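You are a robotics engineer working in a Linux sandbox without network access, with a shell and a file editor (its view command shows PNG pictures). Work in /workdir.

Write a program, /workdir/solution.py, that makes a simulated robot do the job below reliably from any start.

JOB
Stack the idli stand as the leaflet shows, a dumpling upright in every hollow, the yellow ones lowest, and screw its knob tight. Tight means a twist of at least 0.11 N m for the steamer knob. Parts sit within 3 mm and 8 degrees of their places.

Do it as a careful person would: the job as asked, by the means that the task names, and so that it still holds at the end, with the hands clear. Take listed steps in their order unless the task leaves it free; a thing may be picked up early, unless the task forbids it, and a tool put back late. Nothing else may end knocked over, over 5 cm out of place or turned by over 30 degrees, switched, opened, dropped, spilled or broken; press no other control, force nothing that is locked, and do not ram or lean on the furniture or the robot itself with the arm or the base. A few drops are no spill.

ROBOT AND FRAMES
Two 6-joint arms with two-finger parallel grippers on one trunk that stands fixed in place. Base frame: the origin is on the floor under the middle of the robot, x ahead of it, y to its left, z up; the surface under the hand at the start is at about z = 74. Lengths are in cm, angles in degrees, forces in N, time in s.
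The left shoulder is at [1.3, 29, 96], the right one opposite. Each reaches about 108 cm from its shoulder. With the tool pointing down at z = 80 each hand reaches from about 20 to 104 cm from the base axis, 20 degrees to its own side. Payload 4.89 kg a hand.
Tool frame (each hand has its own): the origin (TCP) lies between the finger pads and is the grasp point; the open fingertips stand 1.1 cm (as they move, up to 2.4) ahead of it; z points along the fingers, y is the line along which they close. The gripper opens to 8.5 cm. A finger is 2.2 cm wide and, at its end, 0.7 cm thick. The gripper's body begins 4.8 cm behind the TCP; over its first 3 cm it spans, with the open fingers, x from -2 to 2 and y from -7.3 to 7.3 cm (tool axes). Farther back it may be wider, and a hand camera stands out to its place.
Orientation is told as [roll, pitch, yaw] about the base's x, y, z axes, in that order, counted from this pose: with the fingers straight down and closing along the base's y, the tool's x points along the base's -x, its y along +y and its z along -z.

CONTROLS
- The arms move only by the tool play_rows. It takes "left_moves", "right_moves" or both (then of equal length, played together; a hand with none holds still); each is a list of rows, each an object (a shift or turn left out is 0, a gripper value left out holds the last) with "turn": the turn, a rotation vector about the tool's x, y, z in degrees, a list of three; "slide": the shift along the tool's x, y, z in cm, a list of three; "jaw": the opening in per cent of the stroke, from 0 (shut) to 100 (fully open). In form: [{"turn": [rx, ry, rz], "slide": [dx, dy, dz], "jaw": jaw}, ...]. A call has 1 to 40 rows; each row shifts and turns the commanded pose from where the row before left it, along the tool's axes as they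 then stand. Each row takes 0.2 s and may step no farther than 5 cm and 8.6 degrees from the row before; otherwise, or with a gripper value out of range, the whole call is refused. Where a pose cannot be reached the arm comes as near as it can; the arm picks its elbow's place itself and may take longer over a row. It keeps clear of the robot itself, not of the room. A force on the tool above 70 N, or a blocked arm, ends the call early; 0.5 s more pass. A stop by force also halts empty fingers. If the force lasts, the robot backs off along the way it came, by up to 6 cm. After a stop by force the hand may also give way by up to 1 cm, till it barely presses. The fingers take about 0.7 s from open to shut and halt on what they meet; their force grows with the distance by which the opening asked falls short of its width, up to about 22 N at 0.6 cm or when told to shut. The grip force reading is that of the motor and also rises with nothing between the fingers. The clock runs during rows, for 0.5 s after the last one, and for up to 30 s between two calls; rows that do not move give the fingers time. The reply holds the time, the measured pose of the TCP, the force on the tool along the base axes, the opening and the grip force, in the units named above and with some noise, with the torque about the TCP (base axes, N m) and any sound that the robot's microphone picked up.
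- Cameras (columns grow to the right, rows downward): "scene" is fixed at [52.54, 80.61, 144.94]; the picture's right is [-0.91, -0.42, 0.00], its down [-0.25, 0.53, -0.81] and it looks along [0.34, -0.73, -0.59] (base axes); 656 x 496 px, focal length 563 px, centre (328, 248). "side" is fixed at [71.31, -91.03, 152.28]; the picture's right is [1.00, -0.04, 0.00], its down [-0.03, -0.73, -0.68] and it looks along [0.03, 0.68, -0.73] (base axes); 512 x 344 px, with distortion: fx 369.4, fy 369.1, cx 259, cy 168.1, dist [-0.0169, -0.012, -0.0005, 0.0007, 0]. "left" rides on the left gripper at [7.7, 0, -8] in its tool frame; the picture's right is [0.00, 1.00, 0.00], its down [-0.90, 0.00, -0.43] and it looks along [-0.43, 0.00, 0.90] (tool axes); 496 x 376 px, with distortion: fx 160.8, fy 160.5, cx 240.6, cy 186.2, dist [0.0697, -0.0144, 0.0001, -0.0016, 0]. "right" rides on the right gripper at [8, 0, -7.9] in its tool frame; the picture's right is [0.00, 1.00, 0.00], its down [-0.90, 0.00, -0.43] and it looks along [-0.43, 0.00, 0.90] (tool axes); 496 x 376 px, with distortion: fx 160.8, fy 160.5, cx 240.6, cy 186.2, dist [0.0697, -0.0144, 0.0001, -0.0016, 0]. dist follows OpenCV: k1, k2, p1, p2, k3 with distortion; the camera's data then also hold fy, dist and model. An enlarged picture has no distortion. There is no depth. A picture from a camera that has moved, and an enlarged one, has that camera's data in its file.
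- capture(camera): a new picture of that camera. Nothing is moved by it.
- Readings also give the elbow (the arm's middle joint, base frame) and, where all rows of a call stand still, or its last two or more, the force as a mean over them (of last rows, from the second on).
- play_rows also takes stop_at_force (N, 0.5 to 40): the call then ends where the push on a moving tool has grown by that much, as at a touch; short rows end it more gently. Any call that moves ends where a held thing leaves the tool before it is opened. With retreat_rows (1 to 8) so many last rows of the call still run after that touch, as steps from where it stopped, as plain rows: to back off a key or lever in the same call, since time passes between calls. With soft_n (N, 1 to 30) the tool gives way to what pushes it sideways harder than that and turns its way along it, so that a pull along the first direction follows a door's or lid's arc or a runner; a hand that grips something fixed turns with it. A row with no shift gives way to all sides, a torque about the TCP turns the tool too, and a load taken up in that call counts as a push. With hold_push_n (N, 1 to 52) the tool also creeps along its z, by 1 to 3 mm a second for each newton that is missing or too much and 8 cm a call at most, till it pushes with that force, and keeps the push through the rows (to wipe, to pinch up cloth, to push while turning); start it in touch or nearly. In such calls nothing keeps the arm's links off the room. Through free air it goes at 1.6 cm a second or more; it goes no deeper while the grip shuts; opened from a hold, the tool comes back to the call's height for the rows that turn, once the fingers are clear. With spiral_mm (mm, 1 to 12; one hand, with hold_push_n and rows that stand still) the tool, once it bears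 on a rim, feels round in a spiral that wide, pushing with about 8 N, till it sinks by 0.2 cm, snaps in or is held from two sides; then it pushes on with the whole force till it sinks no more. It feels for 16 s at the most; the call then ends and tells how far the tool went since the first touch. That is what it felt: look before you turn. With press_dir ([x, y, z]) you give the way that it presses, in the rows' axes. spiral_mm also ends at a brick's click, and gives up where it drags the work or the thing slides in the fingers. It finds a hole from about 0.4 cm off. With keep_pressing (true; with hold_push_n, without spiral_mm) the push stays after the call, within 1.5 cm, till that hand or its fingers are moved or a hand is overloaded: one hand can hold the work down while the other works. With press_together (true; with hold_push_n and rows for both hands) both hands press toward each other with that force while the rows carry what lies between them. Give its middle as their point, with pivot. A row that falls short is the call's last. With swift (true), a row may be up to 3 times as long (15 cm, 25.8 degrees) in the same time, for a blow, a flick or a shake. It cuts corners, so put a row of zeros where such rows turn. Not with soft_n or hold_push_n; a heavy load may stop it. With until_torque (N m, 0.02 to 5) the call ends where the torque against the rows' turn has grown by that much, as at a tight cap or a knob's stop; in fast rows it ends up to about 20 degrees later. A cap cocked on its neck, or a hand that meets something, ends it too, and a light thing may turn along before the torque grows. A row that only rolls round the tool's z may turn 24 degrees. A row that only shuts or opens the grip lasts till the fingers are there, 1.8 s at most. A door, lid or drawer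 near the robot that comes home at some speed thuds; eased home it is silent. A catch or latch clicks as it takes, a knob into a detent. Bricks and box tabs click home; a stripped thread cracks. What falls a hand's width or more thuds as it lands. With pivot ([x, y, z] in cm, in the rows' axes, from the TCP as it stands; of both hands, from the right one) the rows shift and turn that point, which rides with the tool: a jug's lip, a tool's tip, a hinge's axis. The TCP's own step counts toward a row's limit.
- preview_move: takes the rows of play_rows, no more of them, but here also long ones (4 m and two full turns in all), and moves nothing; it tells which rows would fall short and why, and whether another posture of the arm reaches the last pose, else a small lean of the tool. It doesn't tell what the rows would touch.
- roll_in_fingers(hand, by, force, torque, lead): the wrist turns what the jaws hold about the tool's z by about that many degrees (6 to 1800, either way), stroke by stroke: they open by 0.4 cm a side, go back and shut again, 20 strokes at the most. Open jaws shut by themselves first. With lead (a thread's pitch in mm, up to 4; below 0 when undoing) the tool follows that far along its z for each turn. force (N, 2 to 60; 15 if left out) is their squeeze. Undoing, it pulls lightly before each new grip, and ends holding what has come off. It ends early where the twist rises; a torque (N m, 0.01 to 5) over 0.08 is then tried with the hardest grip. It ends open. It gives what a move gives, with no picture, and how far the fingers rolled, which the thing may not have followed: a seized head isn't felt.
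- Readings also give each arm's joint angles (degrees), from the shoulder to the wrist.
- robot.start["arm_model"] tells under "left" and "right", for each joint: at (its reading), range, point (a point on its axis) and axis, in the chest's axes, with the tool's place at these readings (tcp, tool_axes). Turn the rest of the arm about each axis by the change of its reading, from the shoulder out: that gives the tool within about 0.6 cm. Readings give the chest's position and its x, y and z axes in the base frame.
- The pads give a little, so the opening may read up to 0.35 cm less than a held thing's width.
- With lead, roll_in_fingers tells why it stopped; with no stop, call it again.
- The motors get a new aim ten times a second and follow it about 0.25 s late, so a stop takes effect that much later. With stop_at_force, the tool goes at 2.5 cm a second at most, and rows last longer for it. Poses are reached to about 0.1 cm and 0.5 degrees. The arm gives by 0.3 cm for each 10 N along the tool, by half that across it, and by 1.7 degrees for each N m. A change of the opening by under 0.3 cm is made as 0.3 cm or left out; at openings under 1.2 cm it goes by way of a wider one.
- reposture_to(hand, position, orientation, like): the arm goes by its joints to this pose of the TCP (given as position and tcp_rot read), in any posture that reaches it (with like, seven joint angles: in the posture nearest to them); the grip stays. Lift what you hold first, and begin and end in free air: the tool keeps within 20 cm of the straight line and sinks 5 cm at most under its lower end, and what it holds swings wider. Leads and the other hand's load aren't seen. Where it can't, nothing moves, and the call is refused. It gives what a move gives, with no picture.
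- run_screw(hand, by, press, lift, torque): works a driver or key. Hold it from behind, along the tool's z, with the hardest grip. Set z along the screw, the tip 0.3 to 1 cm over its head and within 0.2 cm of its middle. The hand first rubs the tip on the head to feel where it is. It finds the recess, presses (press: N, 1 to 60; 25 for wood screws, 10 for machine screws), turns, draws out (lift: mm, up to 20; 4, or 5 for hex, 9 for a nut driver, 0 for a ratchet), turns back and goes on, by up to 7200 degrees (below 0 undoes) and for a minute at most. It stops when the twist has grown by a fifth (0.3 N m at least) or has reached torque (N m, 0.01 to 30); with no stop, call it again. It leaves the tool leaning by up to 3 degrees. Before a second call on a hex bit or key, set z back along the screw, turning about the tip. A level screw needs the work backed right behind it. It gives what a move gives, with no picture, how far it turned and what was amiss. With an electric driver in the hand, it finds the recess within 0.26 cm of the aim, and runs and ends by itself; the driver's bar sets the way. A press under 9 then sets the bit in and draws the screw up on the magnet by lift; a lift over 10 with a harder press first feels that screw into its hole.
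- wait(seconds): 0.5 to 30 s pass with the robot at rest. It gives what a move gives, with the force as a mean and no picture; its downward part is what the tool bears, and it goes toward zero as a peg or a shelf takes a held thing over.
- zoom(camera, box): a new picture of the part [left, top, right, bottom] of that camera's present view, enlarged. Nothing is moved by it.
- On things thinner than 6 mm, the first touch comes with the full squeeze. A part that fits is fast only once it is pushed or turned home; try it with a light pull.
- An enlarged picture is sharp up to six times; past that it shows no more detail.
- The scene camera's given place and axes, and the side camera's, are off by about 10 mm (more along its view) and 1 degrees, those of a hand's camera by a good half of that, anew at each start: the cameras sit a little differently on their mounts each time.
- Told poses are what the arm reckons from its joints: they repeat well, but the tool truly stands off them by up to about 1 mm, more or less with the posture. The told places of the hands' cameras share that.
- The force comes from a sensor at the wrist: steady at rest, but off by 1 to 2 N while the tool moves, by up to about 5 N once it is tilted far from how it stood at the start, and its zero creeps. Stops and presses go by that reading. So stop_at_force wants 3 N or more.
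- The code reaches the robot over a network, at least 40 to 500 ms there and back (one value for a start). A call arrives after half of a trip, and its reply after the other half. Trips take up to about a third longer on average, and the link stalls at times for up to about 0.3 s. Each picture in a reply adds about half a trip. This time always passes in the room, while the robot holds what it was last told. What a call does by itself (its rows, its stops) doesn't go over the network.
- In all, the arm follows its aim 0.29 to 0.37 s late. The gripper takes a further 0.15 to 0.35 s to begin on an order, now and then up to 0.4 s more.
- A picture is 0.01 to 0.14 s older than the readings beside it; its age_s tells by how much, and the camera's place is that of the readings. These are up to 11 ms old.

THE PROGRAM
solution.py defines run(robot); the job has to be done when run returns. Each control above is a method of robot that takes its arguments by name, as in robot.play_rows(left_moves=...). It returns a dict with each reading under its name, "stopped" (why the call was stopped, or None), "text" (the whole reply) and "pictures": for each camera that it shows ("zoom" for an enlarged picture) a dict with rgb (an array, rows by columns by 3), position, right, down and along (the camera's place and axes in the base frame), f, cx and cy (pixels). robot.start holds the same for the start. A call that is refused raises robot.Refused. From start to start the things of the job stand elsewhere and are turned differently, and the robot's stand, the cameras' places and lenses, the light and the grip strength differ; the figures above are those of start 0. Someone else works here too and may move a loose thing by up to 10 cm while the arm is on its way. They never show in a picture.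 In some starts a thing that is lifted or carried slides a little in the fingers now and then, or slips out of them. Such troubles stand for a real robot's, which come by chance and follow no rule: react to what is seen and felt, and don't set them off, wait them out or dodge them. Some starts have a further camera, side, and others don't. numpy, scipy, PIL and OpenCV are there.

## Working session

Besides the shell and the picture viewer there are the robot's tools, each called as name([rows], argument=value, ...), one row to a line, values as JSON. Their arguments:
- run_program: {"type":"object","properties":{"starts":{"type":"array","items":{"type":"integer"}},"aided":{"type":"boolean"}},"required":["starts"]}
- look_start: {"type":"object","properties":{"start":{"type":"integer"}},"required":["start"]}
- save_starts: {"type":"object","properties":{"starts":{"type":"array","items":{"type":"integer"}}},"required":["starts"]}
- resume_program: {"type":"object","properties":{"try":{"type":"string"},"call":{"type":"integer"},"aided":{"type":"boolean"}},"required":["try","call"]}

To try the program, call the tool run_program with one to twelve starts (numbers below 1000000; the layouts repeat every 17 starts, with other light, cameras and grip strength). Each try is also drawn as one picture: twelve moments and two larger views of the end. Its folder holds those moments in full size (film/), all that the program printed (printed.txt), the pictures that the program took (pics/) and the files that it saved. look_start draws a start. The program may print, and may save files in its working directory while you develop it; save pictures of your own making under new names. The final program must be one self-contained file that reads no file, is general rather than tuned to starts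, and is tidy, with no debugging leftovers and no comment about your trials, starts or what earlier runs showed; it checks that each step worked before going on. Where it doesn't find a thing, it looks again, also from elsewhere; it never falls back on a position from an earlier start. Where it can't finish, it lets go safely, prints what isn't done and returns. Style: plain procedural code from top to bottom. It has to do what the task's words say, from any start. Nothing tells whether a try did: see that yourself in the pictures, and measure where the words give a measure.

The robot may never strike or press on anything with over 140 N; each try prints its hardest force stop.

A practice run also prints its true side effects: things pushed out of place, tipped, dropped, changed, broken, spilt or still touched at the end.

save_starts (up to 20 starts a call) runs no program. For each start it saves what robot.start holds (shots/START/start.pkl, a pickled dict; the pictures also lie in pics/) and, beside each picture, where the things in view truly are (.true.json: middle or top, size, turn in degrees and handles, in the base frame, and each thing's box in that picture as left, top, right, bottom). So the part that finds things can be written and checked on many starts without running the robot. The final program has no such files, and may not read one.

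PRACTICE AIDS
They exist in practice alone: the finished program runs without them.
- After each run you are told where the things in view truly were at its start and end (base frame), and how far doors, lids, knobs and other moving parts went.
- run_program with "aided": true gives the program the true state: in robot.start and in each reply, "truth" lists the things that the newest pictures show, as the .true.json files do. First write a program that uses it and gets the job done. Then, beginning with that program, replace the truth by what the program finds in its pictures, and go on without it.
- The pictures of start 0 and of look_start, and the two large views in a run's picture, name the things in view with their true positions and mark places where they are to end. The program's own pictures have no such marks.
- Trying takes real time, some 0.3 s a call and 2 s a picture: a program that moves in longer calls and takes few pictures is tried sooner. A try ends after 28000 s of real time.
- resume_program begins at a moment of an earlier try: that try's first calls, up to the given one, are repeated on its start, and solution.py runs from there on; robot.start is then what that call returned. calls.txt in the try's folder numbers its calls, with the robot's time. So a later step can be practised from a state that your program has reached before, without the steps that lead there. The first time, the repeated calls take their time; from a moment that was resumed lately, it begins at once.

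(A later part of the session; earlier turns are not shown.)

```bash
cd /workdir; wc -l src/*.py dev/*.py; cat dev/build.sh; cat dev/dbg.py; cat dev/sub.py
```

```text
    60 src/00_head.py
   210 src/10_geometry.py
   101 src/20_motion.py
   116 src/30_camera.py
   175 src/40_plates.py
   208 src/50_survey.py
   150 src/60_shapes.py
   386 src/70_handling.py
   171 src/75_stand.py
   390 src/80_rims.py
    67 src/95_main.py
    43 dev/ba.py
    74 dev/base.py
    44 dev/dbg.py
    39 dev/e1.py
    37 dev/e2.py
    48 dev/e3.py
    24 dev/e4.py
    30 dev/e5.py
     7 dev/full.py
    14 dev/g1.py
    18 dev/g2.py
    13 dev/g3.py
     5 dev/g4.py
    16 dev/g5.py
    25 dev/g6.py
    25 dev/g7.py
     5 dev/g8.py
    11 dev/k1.py
    13 dev/k2.py
    11 dev/k3.py
     4 dev/k4.py
    11 dev/mkcal.py
    22 dev/off.py
    10 dev/ol.py
    13 dev/r1.py
    28 dev/r2.py
    22 dev/r3.py
    10 dev/s1.py
    25 dev/s2.py
     7 dev/show.py
    13 dev/sub.py
    23 dev/t1.py
  2724 total
#!/bin/bash
cd /workdir; cat src/*.py > solution.py
if [ -n "$1" ]; then cat dev/dbg.py >> solution.py; for f in "$@"; do cat dev/$f.py >> solution.py; done; fi
python3 -c "import ast;ast.parse(open('solution.py').read())"


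import pickle, time, os
np.set_printoptions(precision=2,suppress=True,linewidth=200,legacy='1.25')
D={'n':0,'calls':0,'log':None}
def save(view,name,**kw):
    if view is None: return
    v={k:x for k,x in view.items() if k not in('rgb','free','raw')}; v.update(kw); v['white']=S['white'][view['hand']].copy()
    v['png']=cv2.imencode('.png',view['raw'][:,:,::-1])[1]
    pickle.dump(v,open(name+'.pkl','wb'))
def fmt(a):
    if isinstance(a,(float,np.floating)): return '%.2f'%a
    if isinstance(a,tuple): return ' '.join(fmt(x) for x in a)
    return str(a)
def trace(view,name,*args):
    D['n']+=1
    save(view,'v%03d_%s'%(D['n'],name.replace(' ','_')),args=args)
    if D['log'] is None: D['log']=open('log.txt','w')
    D['log'].write('%d c%d t%.0f %s %s\n'%(D['n'],D['calls'],S['reply'].get('time_s',0),name,fmt(args))); D['log'].flush()
def save_quiet(view,name,*args):
    D['n']+=1; save(view,'v%03d_%s'%(D['n'],name.replace(' ','_')),args=args)
class Counting:
    def __init__(s,r): s.r=r; s.start=r.start; s.Refused=r.Refused
    def __getattr__(s,n):
        f=getattr(s.r,n)
        def g(**k):
            D['calls']+=1; r=f(**k)
            if 'truth' in r: D['truth']=r['truth']
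            if r.get('stopped') or 'sound' in r.get('text','').lower(): trace(None,'REPLY',n,str(r.get('stopped'))[:70],[l for l in r['text'].split('\n') if 'sound' in l.lower()],[(r.get(h+'_opening'),r.get(h+'_grasp_force'),r.get(h+'_force')) for h in HANDS])
            return r
        return g
def checkpoint(name):
    st={k:v for k,v in S.items() if k not in('robot','reply') and not isinstance(k,tuple)}
    st['lens']={h:{k:(v if k!='rgb' else v[:,:,:1]*0) for k,v in S['robot'].start['pictures'][h].items()} for h in HANDS}
    pickle.dump((st,D['calls']),open('state_%s.pkl'%name,'wb')); trace(None,'CHECKPOINT',name)
def restore(robot,path):
    st,calls=pickle.load(open(path,'rb')); S.clear(); S.update(st); S.setdefault('held',{}); S['robot']=Counting(robot); D['calls']=calls
    S['robot'].start=dict(robot.start,pictures=st['lens']); S['reply']=S['robot'].wait(seconds=0.5)
def drift(hand):
    off=np.linalg.inv(S["aim"][hand])@pose_of(hand)
    if D.get('dl') is None: D['dl']=open('drift.txt','w')
    import sys; fr=sys._getframe(2); names=[]
    while fr and len(names)<3: names.append(fr.f_code.co_name); fr=fr.f_back
    D['dl'].write('%d %s %.2f %.2f %s %s\n'%(D['calls'],hand,np.linalg.norm(off[:3,3]),np.linalg.norm(turn_of(off)),off[:3,3],' '.join(names))); D['dl'].flush()
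def sub(f,a,b,n=1):
    import glob
    f=glob.glob('/workdir/src/%s*'%f)[0]
    s=open(f).read(); assert s.count(a)>=1,(f,a); assert n==0 or s.count(a)==n,(f,a,s.count(a)); open(f,'w').write(s.replace(a,b))
def redef(f,name,text):
    import glob,re
    f=glob.glob('/workdir/src/%s*'%f)[0]; s=open(f).read()
    m=re.search(r'^def %s\(.*?(?=^\S|\Z)'%name,s.replace('\ndef %s('%name,'\ndef %s('%name),re.S|re.M) 
    start=s.index('def %s('%name) if s.startswith('def %s('%name) else s.index('\ndef %s('%name)+1
    m=re.search(r'\n\n\n(?=\S)',s[start:]); end=start+m.start()+1 if m else len(s)
    if text: s=s[:start]+text.strip('\n')+'\n'+s[end:]
    else: s=s[:start-2]+s[end:]
    open(f,'w').write(s)
```

```bash
cd /workdir; cat src/00_head.py src/10_geometry.py src/20_motion.py
```

```text
"""Stacks the idli stand: spacers, plates and dumplings in the leaflet's order, then the knob.

Lengths are in cm and angles in degrees. A pose is a 4 x 4 matrix in the base frame.
"""
import itertools

import cv2
import numpy as np
from scipy import ndimage
from scipy.optimize import least_squares
from scipy.spatial.transform import Rotation

HANDS = ("right", "left")
UP = np.array([0.0, 0.0, 1.0])

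# The arms.
UPPER_ARM, FOREARM, WRIST_SIDE, WRIST_LINK, TOOL_LENGTH = 42.5, 39.2, 13.4, 10.0, 24.2
FULL_REACH = 81.2
WRIST_TURN = 168.0
STROKE = 8.5
FINGERS_DOWN = np.diag([-1.0, 1.0, -1.0, 1.0])

# The parts.
FOOT_RADIUS, BOSS_HEIGHT, ROD_RADIUS, TIP_RADIUS, ROD_HEIGHT = 6.6, 1.2, 0.3, 0.18, 15.85
SPACER_RADIUS, BORE_RADIUS = 1.0, 0.35
SPACER_HEIGHT = {"short": 2.0, "long": 4.4}
PLATE_RADIUS, DECK_HEIGHT, DECK_THICKNESS, RIM_HEIGHT = 9.15, 1.5, 0.3, 0.9
HOLLOW_OFFSET, HOLLOW_RADIUS, HOLLOW_DEPTH = 5.2, 3.1, 1.2
STEAM_HOLES = np.array([[r * np.cos(np.radians(a + b)), r * np.sin(np.radians(a + b)), 0.0]
                        for a in (0, 90, 180, 270) for r, b in ((2.4, 0), (6.6, 0), (7.7, 6), (7.7, -6))])
BOARD_HEIGHT, LEAFLET_HEIGHT, LEAFLET_SLOPE = 1.0, 32.0, 0.25
PROFILES = {"round": [[(0, 0), (1.04, 0), (1.55, 0.39), (1.8, 1.09), (1.75, 1.79), (1.4, 2.5), (0.79, 2.91), (0, 3.03)]],
            "pointed": [[(0, 0), (1.1, 0), (1.54, 0.42), (1.74, 1.14), (1.59, 1.95), (0.27, 3.52), (0, 3.69)]],
            "short": [[(0, 0), (1.0, 0), (1.0, 2.0), (0, 2.0)]],
            "long": [[(0, 0), (1.0, 0), (1.0, 4.4), (0, 4.4)]],
            "knob": [[(0, 0), (0.88, 0), (0.88, 1.4), (0, 1.4)],
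                     [(0, 0.8), (0.88, 0.8), (1.46, 1.39), (1.46, 2.29), (1.19, 2.63), (0, 2.63)]]}

# How high above its base each small thing is gripped, how wide it is there, and where that point lies in the tool.
WAIST = {"round": 1.35, "pointed": 1.3, "short": 1.45, "long": 3.3, "knob": 1.85}
WIDTH = {"round": 3.6, "pointed": 3.5, "short": 2.0, "long": 2.0, "knob": 2.9}
GRIP_POINT = {"round": (-0.4, 0, 1.45), "pointed": (-0.45, 0, 1.5), "short": (0, 0, 1.7), "long": (0, 0, 1.4),
              "knob": (0, 0, 1.7)}
RESTING = {"round": (0, 55, 106, 157), "pointed": (0, 101, 130), "short": (0, 90), "long": (0, 90), "knob": (0, 67, 90, 180)}
DUMPLINGS = ("round", "pointed")
SOFT_GRIP, RELEASE_HEIGHT, TIP_OVER_WAIST, UPRIGHT = 3.46, 0.6, 2.2, 8.0
FINAL_TWIST, LEAD = 0.2, 1.0

# With the tool leaning this far, its camera looks straight down on what the fingers hold.
LEAN = 40.0
PITCHES = np.arange(-45, 51, 5)
RIM_LEAN, RIM_GRIP_HEIGHT = 25.0, 0.3
TRAVEL_HEIGHT = 23.0
CELL = 0.25

S = {}


class Failed(Exception):
    """A step did not work."""


# ---------------------------------------------------------------- geometry

def unit(v):
    return v / np.linalg.norm(v, axis=-1, keepdims=True)


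def wrap(angle, period=360.0):
    return (angle + period / 2) % period - period / 2


def heading(angle):
    return np.array([np.cos(np.radians(angle)), np.sin(np.radians(angle)), 0.0])


def bearing(v):
    return np.degrees(np.arctan2(v[1], v[0]))


def span(a, b):
    """The level distance between two points."""
    return np.hypot(a[0] - b[0], a[1] - b[1])


def frame(place=(0, 0, 0), turn=(0, 0, 0)):
    """The pose at a place, turned by a rotation vector."""
    pose = np.eye(4)
    pose[:3, :3] = Rotation.from_rotvec(np.radians(turn)).as_matrix()
    pose[:3, 3] = place
    return pose


def turn_of(pose):
    return np.degrees(Rotation.from_matrix(pose[:3, :3]).as_rotvec())


def apply(pose, points):
    return np.asarray(points, float) @ pose[:3, :3].T + pose[:3, 3]


def shifted(pose, shift):
    moved = pose.copy()
    moved[:3, 3] += shift
    return moved


def tool_pose(place, roll, pitch, yaw, point=(0, 0, 0)):
    """The pose of a tool that has its given point at a place."""
    pose = np.eye(4)
    pose[:3, :3] = Rotation.from_euler("xyz", [roll, pitch, yaw], degrees=True).as_matrix()
    pose = pose @ FINGERS_DOWN
    pose[:3, 3] = np.asarray(place, float) - pose[:3, :3] @ np.asarray(point, float)
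    return pose


def at_height(place, height):
    """The point over a place, so high above the table."""
    return np.array([place[0], place[1], S["table"] + height])


# ---------------------------------------------------------------- reach and clearance

def posture(hand, pose):
    """How far the arm is stretched, how far its wrist is turned, its bearing and points along its links."""
    side = 1.0 if hand == "right" else -1.0
    shoulder = S["shoulder"][hand]
    wrist = pose[:3, 3] - TOOL_LENGTH * pose[:3, 2]
    way = bearing(wrist - shoulder) - side * np.degrees(np.arcsin(min(1.0, WRIST_SIDE / span(wrist, shoulder))))
    ahead, across = heading(way), heading(way + 90)
    link = unit(np.cross(pose[:3, 2], across))
    bend = wrist - WRIST_LINK * link
    end = bend - side * WRIST_SIDE * across
    stretch = np.linalg.norm(end - shoulder)
    twist = np.degrees(np.arctan2(np.cross(link, pose[:3, 0]) @ pose[:3, 2], -link @ pose[:3, 0]))
    rise = np.arctan2(end[2] - shoulder[2], (end - shoulder) @ ahead) + np.arccos(np.clip(
        (UPPER_ARM ** 2 + stretch ** 2 - FOREARM ** 2) / (2 * UPPER_ARM * stretch), -1, 1))
    elbow = shoulder + UPPER_ARM * (np.cos(rise) * ahead + np.sin(rise) * UP)
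    links = np.vstack([np.linspace(pose[:3, 3] - 17 * pose[:3, 2], wrist, 3), np.linspace(wrist, bend, 3),
                       np.linspace(bend, end, 4), np.linspace(end, elbow, 10)])
    return stretch, twist, way, links


def reachable(hand, pose):
    stretch, twist, _, _ = posture(hand, pose)
    return 25 < stretch < FULL_REACH and abs(twist) < WRIST_TURN


def angles_of(hand, pose):
    """Roll, pitch and yaw of a pose, the yaw counted the way that the wrist has to turn."""
    angles = Rotation.from_matrix((pose @ FINGERS_DOWN)[:3, :3]).as_euler("xyz", degrees=True)
    _, twist, way, _ = posture(hand, pose)
    angles[2] = way + twist + wrap(angles[2] - way - twist)
    return angles


def fingertip(opening):
    """How far the fingertips stand ahead of the TCP."""
    return np.sqrt(5.715 ** 2 - (opening / 2 - 0.55) ** 2) - 3.295


def hand_boxes(opening):
    """Boxes round the fingers, the body and the camera, as ranges along the tool's axes."""
    tip, pad = fingertip(opening), opening / 2
    finger = [((-1.1, 1.1), (pad, pad + 0.7), (tip - 3.8, tip)),
              ((-0.9, 0.9), (pad, pad + 1.3), (tip - 4.6, tip - 0.7)),
              ((-1.8, 1.8), (pad - 0.3, pad + 3.0), (-5.0, tip - 4.0))]
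    other = [(x, (-y[1], -y[0]), z) for x, y, z in finger]
    width = 6.5 + 0.1 * opening
    return finger + other + [((-2.0, 2.0), (-width, width), (-10.0, -4.8)), ((-4.0, 4.0), (-4.3, 4.3), (-17.0, -10.0)),
                             ((-5.8, -3.2), (-1.7, 1.7), (-12.9, -8.4)), ((3.8, 10.3), (-1.7, 1.7), (-13.0, -8.5))]


def hand_points(opening):
    key = ("hand", round(opening, 1))
    if key not in S:
        points = []
        for box in hand_boxes(opening):
            grid = np.stack(np.meshgrid(*[np.linspace(a, b, int((b - a) / 1.1) + 2) for a, b in box]), -1).reshape(-1, 3)
            points.append(grid[((grid == grid.min(0)) | (grid == grid.max(0))).any(1)])
        S[key] = np.vstack(points)
    return S[key]


def outline_of(thing):
    """Upright cylinders round a thing, as (x, y, radius, height)."""
    x, y = thing["at"][:2]
    if thing["kind"] == "plate":
        return [(x, y, PLATE_RADIUS, DECK_HEIGHT + RIM_HEIGHT)]
    if thing["kind"] != "foot":
        return [(x, y, 1.9 if thing["kind"] in DUMPLINGS else 1.5, 5.4)]
    return [(x, y, FOOT_RADIUS, BOSS_HEIGHT), (x, y, SPACER_RADIUS, S["stack"]), (x, y, ROD_RADIUS, ROD_HEIGHT)]


def obstacles(skip):
    """Upright cylinders (x, y, radius, z of the top) round the things on the table and on the stand.

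    Skip is a thing, or "rod" for work along the rod, or "hollow" for work in the top plate's hollows.
    """
    cylinders = [(0.0, 0.0, 0.0, 0.0)] + [part for thing in S["things"] if thing is not skip
                                          for part in outline_of(thing)[:1 if skip == "rod" else None]]
    if S["tiers"]:
        deck = S["tiers"][-1]["deck"]
        cylinders.append((*S["foot"]["at"][:2], PLATE_RADIUS, deck + (-2.5 if skip == "hollow" else RIM_HEIGHT)))
        for index in S["tiers"][-1]["filled"]:
            cylinders += [(*hollow(index)[:2], 1.8, deck + 1.2), (*hollow(index)[:2], 1.0, deck + 2.4)]
    return np.array(cylinders) + [0, 0, 0, S["table"]]


def hollow(index):
    """The middle of the bottom of a hollow of the top plate."""
    tier = S["tiers"][-1]
    return at_height(S["foot"]["at"], tier["deck"] - HOLLOW_DEPTH) + HOLLOW_OFFSET * heading(tier["yaw"] + 45 + 90 * index)


def outside(out, over):
    """The distance from a body, given the distances from its side and its top."""
    return np.where((out > 0) & (over > 0), np.hypot(out, over), np.maximum(out, over))


def leaflet_gap(points):
    if "leaflet" not in S:
        return np.full(len(points), np.inf)
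    front, right, left = S["leaflet"]
    height = points[:, 2] - S["table"]
    beside = np.maximum(right - points[:, 1], points[:, 1] - left)
    return outside(outside(front + LEAFLET_SLOPE * height - points[:, 0], beside), height - LEAFLET_HEIGHT)


def board_gap(points):
    if "board" not in S:
        return np.full(len(points), np.inf)
    pose, half = S["board"]
    local = apply(np.linalg.inv(pose), points)
    return outside((np.abs(local[:, :2]) - half).max(1), local[:, 2])


def gaps(points, skip=None):
    """The distance of each point from the nearest thing."""
    cylinders = obstacles(skip)
    out = np.hypot(points[:, None, 0] - cylinders[:, 0], points[:, None, 1] - cylinders[:, 1]) - cylinders[:, 2]
    return np.minimum(outside(out, points[:, None, 2] - cylinders[:, 3]).min(1), leaflet_gap(points))


def rod_gap(pose, opening):
    """How near the hand comes to the rod."""
    ends = [at_height(S["foot"]["at"], height) for height in (BOSS_HEIGHT, ROD_HEIGHT)]
    rod, boxes = apply(np.linalg.inv(pose), np.linspace(*ends, 40))[:, None], np.array(hand_boxes(opening))
    beyond = np.maximum(boxes[..., 0] - rod, rod - boxes[..., 1])
    return (np.linalg.norm(np.maximum(beyond, 0), axis=-1) + np.minimum(beyond.max(-1), 0)).min() - ROD_RADIUS


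def clearance(hand, pose, opening, skip=None):
    """How near the hand and the arm come to the things on the table. The fingertips may come near the table."""
    local, links = hand_points(opening), posture(hand, pose)[3]
    points = apply(pose, local)
    ground = np.minimum(points[:, 2] - S["table"], board_gap(points)) + np.where(local[:, 2] > -1.5, 0.6, -0.2)
    rod = np.inf if "foot" not in S or skip is S["foot"] or skip == "rod" else rod_gap(pose, opening) - 0.3
    return min(gaps(points, skip).min(), ground.min(), rod, gaps(links, skip).min() - 6.5, links[:, 2].min() - S["table"] - 7.5)


def apart(hand, pose, other_pose):
    """How near an arm comes to the other one."""
    mine, other = (np.vstack([posture(h, p)[3], apply(p, [(0, 0, -2), (0, 0, -9), (5, 0, -10)])])
                   for h, p in ((hand, pose), (other_hand(hand), other_pose)))
    return np.linalg.norm(mine[:, None] - other, axis=2).min() - 13.0


def other_hand(hand):
    return HANDS[1 - HANDS.index(hand)]


# ---------------------------------------------------------------- motion

def reading(hand, name):
    return np.array(S["reply"][hand + "_" + name], float)


def pose_of(hand):
    return tool_pose(reading(hand, "position"), *reading(hand, "tcp_rot"))


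def opening_of(hand):
    return float(reading(hand, "opening"))


def note(hand, reply):
    """Keeps a reply, and where it leaves the hand. True if the call was stopped."""
    S["reply"] = reply
    drift(hand)
    S["aim"][hand] = pose_of(hand)
    return bool(reply["stopped"])


def follow(hand, poses, step=4.5, opening=None, **options):
    """Moves the tool through poses, in rows of at most the given step. True if it was stopped on the way."""
    rows, last = [], S["aim"][hand]
    for pose in poses:
        change = np.linalg.inv(last) @ pose
        turn = turn_of(change)
        count = int(max(np.linalg.norm(change[:3, 3]) / step, np.linalg.norm(turn) / 8.3)) + 1
        for i in range(count):
            slide = frame(turn=-turn * i / count)[:3, :3] @ change[:3, 3] / count
            rows.append({"slide": slide.tolist(), "turn": (turn / count).tolist()})
        last = pose
    if opening is not None:
        rows[0]["jaw"] = 100 * opening / STROKE
    if not options:
        rows.append({})
    for first in range(0, len(rows), 40):
        for row in rows[first:first + 40]:
            S["aim"][hand] = S["aim"][hand] @ frame(row.get("slide", (0, 0, 0)), row.get("turn", (0, 0, 0)))
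        if note(hand, S["robot"].play_rows(**{hand + "_moves": rows[first:first + 40]}, **options)):
            return True
    return False


def move(hand, poses, step=4.5, opening=None):
    """A move through free air."""
    if follow(hand, poses, step, opening):
        raise Failed("the %s hand was %s" % (hand, S["reply"]["stopped"]))


def set_jaw(hand, opening):
    note(hand, S["robot"].play_rows(**{hand + "_moves": [{"jaw": 100 * opening / STROKE}, {}]}))


def raised(pose):
    """A pose brought up to where the hand passes over everything."""
    return shifted(pose, UP * max(0.0, S["table"] + TRAVEL_HEIGHT - pose[2, 3]))


def drawn_in(hand, pose):
    """A pose drawn toward the shoulder till it is in reach and clear of the leaflet."""
    for _ in range(80):
        stretch, _, _, links = posture(hand, pose)
        points = apply(pose, np.vstack([hand_points(STROKE), S["load"][hand]]))
        gap = min(leaflet_gap(links).min() - 7.0, leaflet_gap(points).min() - 1.0)
        if stretch < FULL_REACH and gap > 0:
            break
        pose = shifted(pose, 0.5 * heading(bearing(S["shoulder"][hand] - pose[:3, 3])))
    return pose


def glide(hand, start, goal, step=4.0):
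    """Poses from one pose to another that turn the wrist the way it can go and stay in reach."""
    first, last = angles_of(hand, start), angles_of(hand, goal)
    count = int(max(np.linalg.norm(goal[:3, 3] - start[:3, 3]) / step, np.linalg.norm(last - first) / (1.9 * step))) + 1
    return [drawn_in(hand, tool_pose(start[:3, 3] + (goal[:3, 3] - start[:3, 3]) * i / count,
                                     *(first + (last - first) * i / count))) for i in range(1, count)] + [goal]


def route(hand, goal, step=4.0):
    """Poses that lead up, across and down to a goal."""
    start = S["aim"][hand]
    stops = [start, drawn_in(hand, raised(start)), drawn_in(hand, raised(goal)), goal]
    return [pose for a, b in zip(stops, stops[1:]) if not np.allclose(a, b) for pose in glide(hand, a, b, step)] or [goal]


def park(hand):
    """Takes a hand out of the other's way."""
    place = at_height(S["shoulder"][hand] + [42, 12 if hand == "left" else -12, 0], TRAVEL_HEIGHT + 5)
    if span(place, S["aim"][hand][:3, 3]) > 1:
        move(hand, route(hand, tool_pose(place, 0, 0, np.clip(angles_of(hand, S["aim"][hand])[2], -120, 120))))


def travel(hand, goal, step=4.0, opening=None, beside=False):
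    """Goes to a pose over the things. The other hand makes room, unless this one is to work beside it."""
    if not beside:
        park(other_hand(hand))
    move(hand, route(hand, goal, step), step + 0.5, opening)
```

```bash
cd /workdir; cat src/30_camera.py src/40_plates.py
```

```text
# ---------------------------------------------------------------- cameras

def told_camera(picture):
    pose = np.eye(4)
    pose[:3, :3] = np.column_stack([picture["right"], picture["down"], picture["along"]])
    pose[:3, 3] = picture["position"]
    return pose


def mount_of(hand):
    """The pose of a hand's camera in the tool frame."""
    return S["mount"][hand] @ S["mount_error"][hand]


def project(view, points):
    local = apply(np.linalg.inv(view["camera"]), points)
    return view["f"] * local[..., :2] / np.maximum(local[..., 2:], 0.1) + view["centre"]


def rays(view, pixels):
    flat = (np.asarray(pixels, float) - view["centre"]) / view["f"]
    return unit(np.concatenate([flat, np.ones_like(flat[..., :1])], -1) @ view["camera"][:3, :3].T)


def onto_plane(view, pixels, point, normal=UP):
    """Where the lines of sight through pixels meet a plane."""
    eye, ways = view["camera"][:3, 3], rays(view, pixels)
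    return eye + ways * (((point - eye) @ normal) / (ways @ normal))[..., None]


def sample(image, pixels):
    pixels = pixels.astype(np.float32)
    return cv2.remap(image, pixels[..., 0], pixels[..., 1], cv2.INTER_LINEAR, borderMode=cv2.BORDER_REPLICATE)


def look(hand, point, radius):
    """An enlarged picture of what lies within a radius of a point."""
    lens = S["robot"].start["pictures"][hand]
    height, width = lens["rgb"].shape[:2]
    local = apply(np.linalg.inv(pose_of(hand) @ mount_of(hand)), point)
    ball = local + radius * unit(np.array([d for d in itertools.product((-1.0, 0.0, 1.0), repeat=3) if any(d)]))
    flat = ball[:, :2] / np.maximum(ball[:, 2:], 0.1)
    pixels = flat * lens["f"] + [lens["cx"], lens["cy"]]
    size = np.array([width, height])
    half = size / 2 * np.clip((np.ptp(pixels, axis=0) / size).max(), 1 / 6, 0.9)
    middle = np.clip((pixels.min(0) + pixels.max(0)) / 2, half, size - half)
    box = [int(round(v)) for v in np.concatenate([middle - half, middle + half])]
    picture = S["robot"].zoom(camera=hand, box=box)["pictures"]["zoom"]
    told = told_camera(picture)
    return corrected({"hand": hand, "raw": picture["rgb"], "told": told, "tool": told @ np.linalg.inv(S["mount"][hand]),
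                      "f": np.array([picture["f"], picture.get("fy", picture["f"])]),
                      "centre": np.array([picture["cx"], picture["cy"]]), "opening": opening_of(hand)})


def corrected(view):
    """A view with what is known by now of its camera's mount and colour cast."""
    view = dict(view, camera=view["told"] @ S["mount_error"][view["hand"]],
                rgb=(view["raw"] / S["white"][view["hand"]]).astype(np.float32))
    return dict(view, free=free_of_hand(view))


def free_of_hand(view):
    """A mask of the pixels that the hand's own fingers leave free."""
    free = np.ones(view["rgb"].shape[:2], np.uint8)
    for box in hand_boxes(view["opening"])[:7]:
        corners = apply(view["tool"], list(itertools.product(*box)))
        cv2.fillConvexPoly(free, cv2.convexHull(np.clip(project(view, corners), -9000, 9000).astype(np.int32)), 0)
    return free


def in_sight(hand, pose, point, radius):
    """Whether the camera of a hand at a pose shows all round a point, clear of the fingers."""
    x, y, z = apply(np.linalg.inv(pose @ mount_of(hand)), point)
    lowest = 0.33 if radius > 5 or abs(x) + radius < 0.3 * z else 0.17
    return z > 0 and abs(x) + 1.6 * radius < 1.25 * z and -1.0 * z < y - 1.4 * radius and y + radius < lowest * z


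def viewpoint(hand, point, eye, radius, pitches=(LEAN, 20, 0), yaws=None, other_poses=()):
    """A pose that puts a hand's camera at or near the eye's place and shows a point, or None."""
    _, pitch_now, yaw_now = angles_of(hand, S["aim"][hand])
    choices = []
    for pitch in pitches:
        for yaw in yaw_now + np.arange(-180, 180, 20) if yaws is None else yaws:
            wanted = tool_pose(eye, 0, pitch, yaw, mount_of(hand)[:3, 3])
            pose = drawn_in(hand, wanted)
            if reachable(hand, pose) and in_sight(hand, pose, point, radius):
                room = min([12.0] + [apart(hand, pose, other) for other in other_poses])
                cost = abs(angles_of(hand, pose)[2] - yaw_now) + abs(pitch - pitch_now) - 30 * room
                choices += [(cost + 30 * span(pose[:3, 3], wanted[:3, 3]), pose)] if room > 1 else []
    for _, pose in sorted(choices, key=lambda choice: choice[0]):
        if all(clearance(hand, step, STROKE) > 1.5 for step in (pose, drawn_in(hand, raised(pose)))):
            return pose
    return None


def go_and_see(hand, point, eye, radius, **options):
    """Takes a picture of a point from the eye's place or near it. None if the hand cannot get there."""
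    pose = viewpoint(hand, point, eye, radius, **options)
    if pose is None:
        return None
    travel(hand, pose, opening=STROKE)
    return look(hand, point, radius)


def set_up(robot):
    start = robot.start
    S.clear()
    S.update(robot=robot, reply=start, table=74.0, things=[], tiers=[], stack=BOSS_HEIGHT, attempt=0, slid=0,
             shoulder={}, aim={}, mount={}, mount_error={}, white={}, load={}, held={})
    for hand in HANDS:
        S["shoulder"][hand] = np.add(start["chest position"], start["arm_model"][hand]["point"][0])
        S["aim"][hand] = pose_of(hand)
        S["mount"][hand] = np.linalg.inv(pose_of(hand)) @ told_camera(start["pictures"][hand])
        S["mount_error"][hand], S["white"][hand], S["load"][hand] = np.eye(4), np.ones(3), np.zeros((0, 3))


# ---------------------------------------------------------------- plates, and the cameras' true mounts

def disc(radius):
    return cv2.getStructuringElement(cv2.MORPH_ELLIPSE, (2 * int(radius) + 1,) * 2)


def flatten(view, pose, radius, cell):
    """The picture as it lies on a pose's x-y plane, where it is valid, and the cells' places in that plane."""
    ticks = np.arange(-radius, radius + cell / 2, cell)
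    grid = np.stack(np.meshgrid(ticks, ticks, [0.0]), -1)[:, :, 0]
    pixels = project(view, apply(pose, grid))
    return sample(view["rgb"], pixels), usable(view, pixels), grid


def usable(view, pixels):
    inside = ((pixels > 1) & (pixels < np.array(view["free"].shape[::-1]) - 2)).all(-1)
    return inside & (sample(view["free"], pixels) > 0)


def dark_spots(view, pose, radius):
    """Small dark spots on a bright plane, as places in that plane."""
    rgb, valid, grid = flatten(view, pose, radius, 0.05)
    light = cv2.GaussianBlur(rgb[..., 1], (0, 0), 1.0)
    around = cv2.morphologyEx(light, cv2.MORPH_CLOSE, disc(7))
    depth = (around - light) / (around + 10)
    count, labels, stats, _ = cv2.connectedComponentsWithStats(((depth > 0.25) & valid).astype(np.uint8))
    sizes = stats[:, 2:4]
    good = [i for i in range(1, count) if 3 <= sizes[i].min() and sizes[i].max() <= min(12, 1.7 * sizes[i].min())]
    middles = np.array(ndimage.center_of_mass(depth - 0.2, labels, good)).reshape(-1, 2)
    return grid[0, 0] + 0.05 * np.column_stack([middles[:, ::-1], np.zeros(len(middles))])


def match_holes(view, guess, reach, turns=range(0, 90, 2)):
    """Pairs a plate's steam holes with dark spots: the plate's pose in the guessed plane, the holes, their pixels."""
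    spots = dark_spots(view, guess, PLATE_RADIUS + reach)
    best, pose = 0.0, np.eye(4)
    for turn in turns:
        shifts = (spots[:, None] - apply(frame(turn=turn * UP), STEAM_HOLES)).reshape(-1, 3)
        shifts = shifts[np.linalg.norm(shifts, axis=1) < reach]
        votes = np.exp(-((shifts[:, None] - shifts) ** 2).sum(-1) / 0.3 ** 2).sum(1)
        if len(votes) and votes.max() > best:
            best, pose = votes.max(), frame(shifts[votes.argmax()], turn * UP)
    if best < 3:
        return None
    apart = np.linalg.norm(apply(pose, STEAM_HOLES)[:, None] - spots, axis=2)
    found = apart.min(1) < 0.5
    if found.sum() < 7:
        return None
    return guess @ pose, STEAM_HOLES[found], project(view, apply(guess, spots[apart.argmin(1)][found]))


def misses(view, points, pixels):
    """By how many cm points miss the lines of sight through their pixels."""
    depth = apply(np.linalg.inv(view["camera"]), points)[:, 2:]
    return ((project(view, points) - pixels) * depth / view["f"]).ravel()


def plate_pose(view, guess, reach, level=True, turns=range(0, 90, 2)):
    """The pose of a plate's deck from its steam holes, or None."""
    for _ in range(2):
        match = match_holes(view, guess, reach, turns)
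        if match is None:
            return None
        pose, holes, pixels = match
        stiff = np.array([0, 0, 0.01, 1, 1, 0]) if level else np.full(6, 0.001)
        fit = least_squares(lambda q: np.append(misses(view, apply(pose @ frame(q[:3], q[3:]), holes), pixels), stiff * q),
                            np.zeros(6), loss="cauchy", f_scale=0.04)
        guess, reach, turns = pose @ frame(fit.x[:3], fit.x[3:]), 0.5, [0]
    return guess if (np.abs(fit.fun[:-6]).reshape(-1, 2).max(1) < 0.08).sum() >= 7 else None


def pair_views(views, error, place):
    """Each picture of one plate with the holes that it shows, and that plate's rough pose."""
    pairs, plate = [], None
    for view in views:
        match = match_holes(dict(view, camera=view["told"] @ error), frame(place), 3.0)
        if match is not None:
            plate = match[0] if plate is None else plate
            quarter = 90 * round(bearing((np.linalg.inv(plate) @ match[0])[:3, 0]) / 90)
            pairs.append((view, apply(frame(turn=quarter * UP), match[1]), match[2]))
    return pairs, plate


def fit_mount(views, place):
    """The error of a camera's mount, and the pose of a plate, from several pictures of that plate. Or None."""
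    error = max((frame(along * UP) for along in (0.0, -1.5, 1.5)),
                key=lambda tried: sum(len(holes) for _, holes, _ in pair_views(views, tried, place)[0]))
    for _ in range(2):
        pairs, plate = pair_views(views, error, place)
        if len(pairs) < 4:
            return None

        def errors(q):
            return np.concatenate([0.01 * q[:6]] + [
                misses(dict(view, camera=view["told"] @ frame(q[:3], q[3:6])),
                       apply(plate @ frame(q[6:9], q[9] * UP), holes), pixels) for view, holes, pixels in pairs])

        fit = least_squares(errors, np.zeros(10), loss="soft_l1", f_scale=0.04)
        error, plate = frame(fit.x[:3], fit.x[3:6]), plate @ frame(fit.x[6:9], fit.x[9] * UP)
        place = plate[:3, 3]
    return (error, plate) if np.percentile(np.abs(fit.fun), 90) < 0.12 else None


def white_of(colours):
    """The colour cast of the pale ones among some pixels."""
    colours = np.reshape(colours, (-1, 3)).astype(float)
    low, high = colours.min(1), colours.max(1)
    pale = colours[(low > 80) & (high < 245) & (high < 1.4 * low)]
    return np.median(pale / pale[:, 1:2], axis=0) if len(pale) > 100 else np.ones(3)


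def calibrate(hand, place):
    """Finds how a hand's camera truly sits, and its colour cast, from pictures of a plate all round. True if it did."""
    way = bearing(place - S["shoulder"][hand]) + (9 if hand == "left" else -9)
    views = []
    for turn, pitch in ((140, 45), (70, 10), (0, -15), (0, 10), (-70, 10), (-140, 45)):
        along = (tool_pose(place, 0, pitch + 8, way + turn) @ mount_of(hand))[:3, 2]
        eye = place - along * max(34, (TRAVEL_HEIGHT + 11) / -along[2])
        views.append(go_and_see(hand, place, eye, PLATE_RADIUS + 1.5, pitches=[pitch], yaws=[way + turn]))
    views = [view for view in views if view is not None]
    found = fit_mount(views, place)
    if found is None:
        return False
    S["mount_error"][hand], plate = found
    S["white"][hand] *= white_of([flatten(corrected(view), plate, 5.5, 0.25)[0] for view in views])
    S.setdefault("decks", []).append(plate[2, 3])
    return True


def deck_edges():
    """Points on the edges of a plate's hollows and steam holes, and the ways across those edges."""
    circles = [(HOLLOW_OFFSET * heading(a), HOLLOW_RADIUS, 6) for a in range(45, 360, 90)] + [(h, 0.18, 60) for h in STEAM_HOLES]
    ways = [(middle, radius, heading(a)) for middle, radius, step in circles for a in range(0, 360, step)]
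    return np.array([middle + radius * way for middle, radius, way in ways]), np.array([way for _, _, way in ways])


def edge_strength(view, slopes, pose, points, ways):
    """How clearly a picture has an edge across each way at points of a pose, from -1 to 1; and the pixels."""
    pixels = project(view, apply(pose, points))
    along = unit(project(view, apply(pose, points + 0.02 * np.cross(UP, ways))) - pixels)
    slope = sample(slopes, pixels.reshape(len(pixels), -1, 2)).reshape(pixels.shape)
    across, beside = along[..., 0] * slope[..., 1] - along[..., 1] * slope[..., 0], (along * slope).sum(-1)
    valid = usable(view, pixels.reshape(len(pixels), -1, 2)).reshape(pixels.shape[:-1])
    return valid * (across ** 2 - beside ** 2) / (across ** 2 + beside ** 2 + 0.12 ** 2), pixels, along


def track_plate(view, guesses, stiff=0.0):
    """The pose of a plate's deck from the edges on it, starting at the best of some guesses, and a score up to 1."""
    points, ways = deck_edges()
    light = np.sqrt(view["rgb"][..., 1] + 5)
    coarse, fine = (np.dstack(np.gradient(cv2.GaussianBlur(light, (0, 0), blur))[::-1]) for blur in (2.0, 0.9))
    scores = [edge_strength(view, 2 * coarse, guess, points[:240], ways[:240])[0].mean() for guess in guesses]
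    results = []
    for index in np.argsort(scores)[::-1][:3]:
        pose = guesses[index]
        for reach, count in ((0.45, 240), (0.25, 240), (0.12, None), (0.06, None)):
            offsets = np.linspace(-reach, reach, 25)[:, None]
            strength, pixels, along = edge_strength(view, fine, pose, points[:count, None] + offsets * ways[:count, None], ways[:count, None])
            best = (np.arange(len(pixels)), (strength - 0.1 * (offsets.T / reach) ** 2).argmax(1))
            good = strength[best] > 0.25
            if good.sum() < 30:
                break
            pixels, along, chosen = pixels[best][good], along[best][good], points[:count][good]

            def errors(q):
                missed = misses(view, apply(pose @ frame(q[:3], q[3:]), chosen), pixels).reshape(-1, 2)
                return np.concatenate([missed[:, 0] * along[:, 1] - missed[:, 1] * along[:, 0], 0.01 * q, stiff * q[3:5]])

            q = least_squares(errors, np.zeros(6), loss="cauchy", f_scale=reach / 4, max_nfev=15).x
            pose = pose @ frame(q[:3], q[3:])
        strength = edge_strength(view, fine, pose, points[:240], ways[:240])[0]
        results.append((pose, float(strength.sum() / max(150, np.count_nonzero(strength)))))
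    return max(results, key=lambda result: result[1])
```

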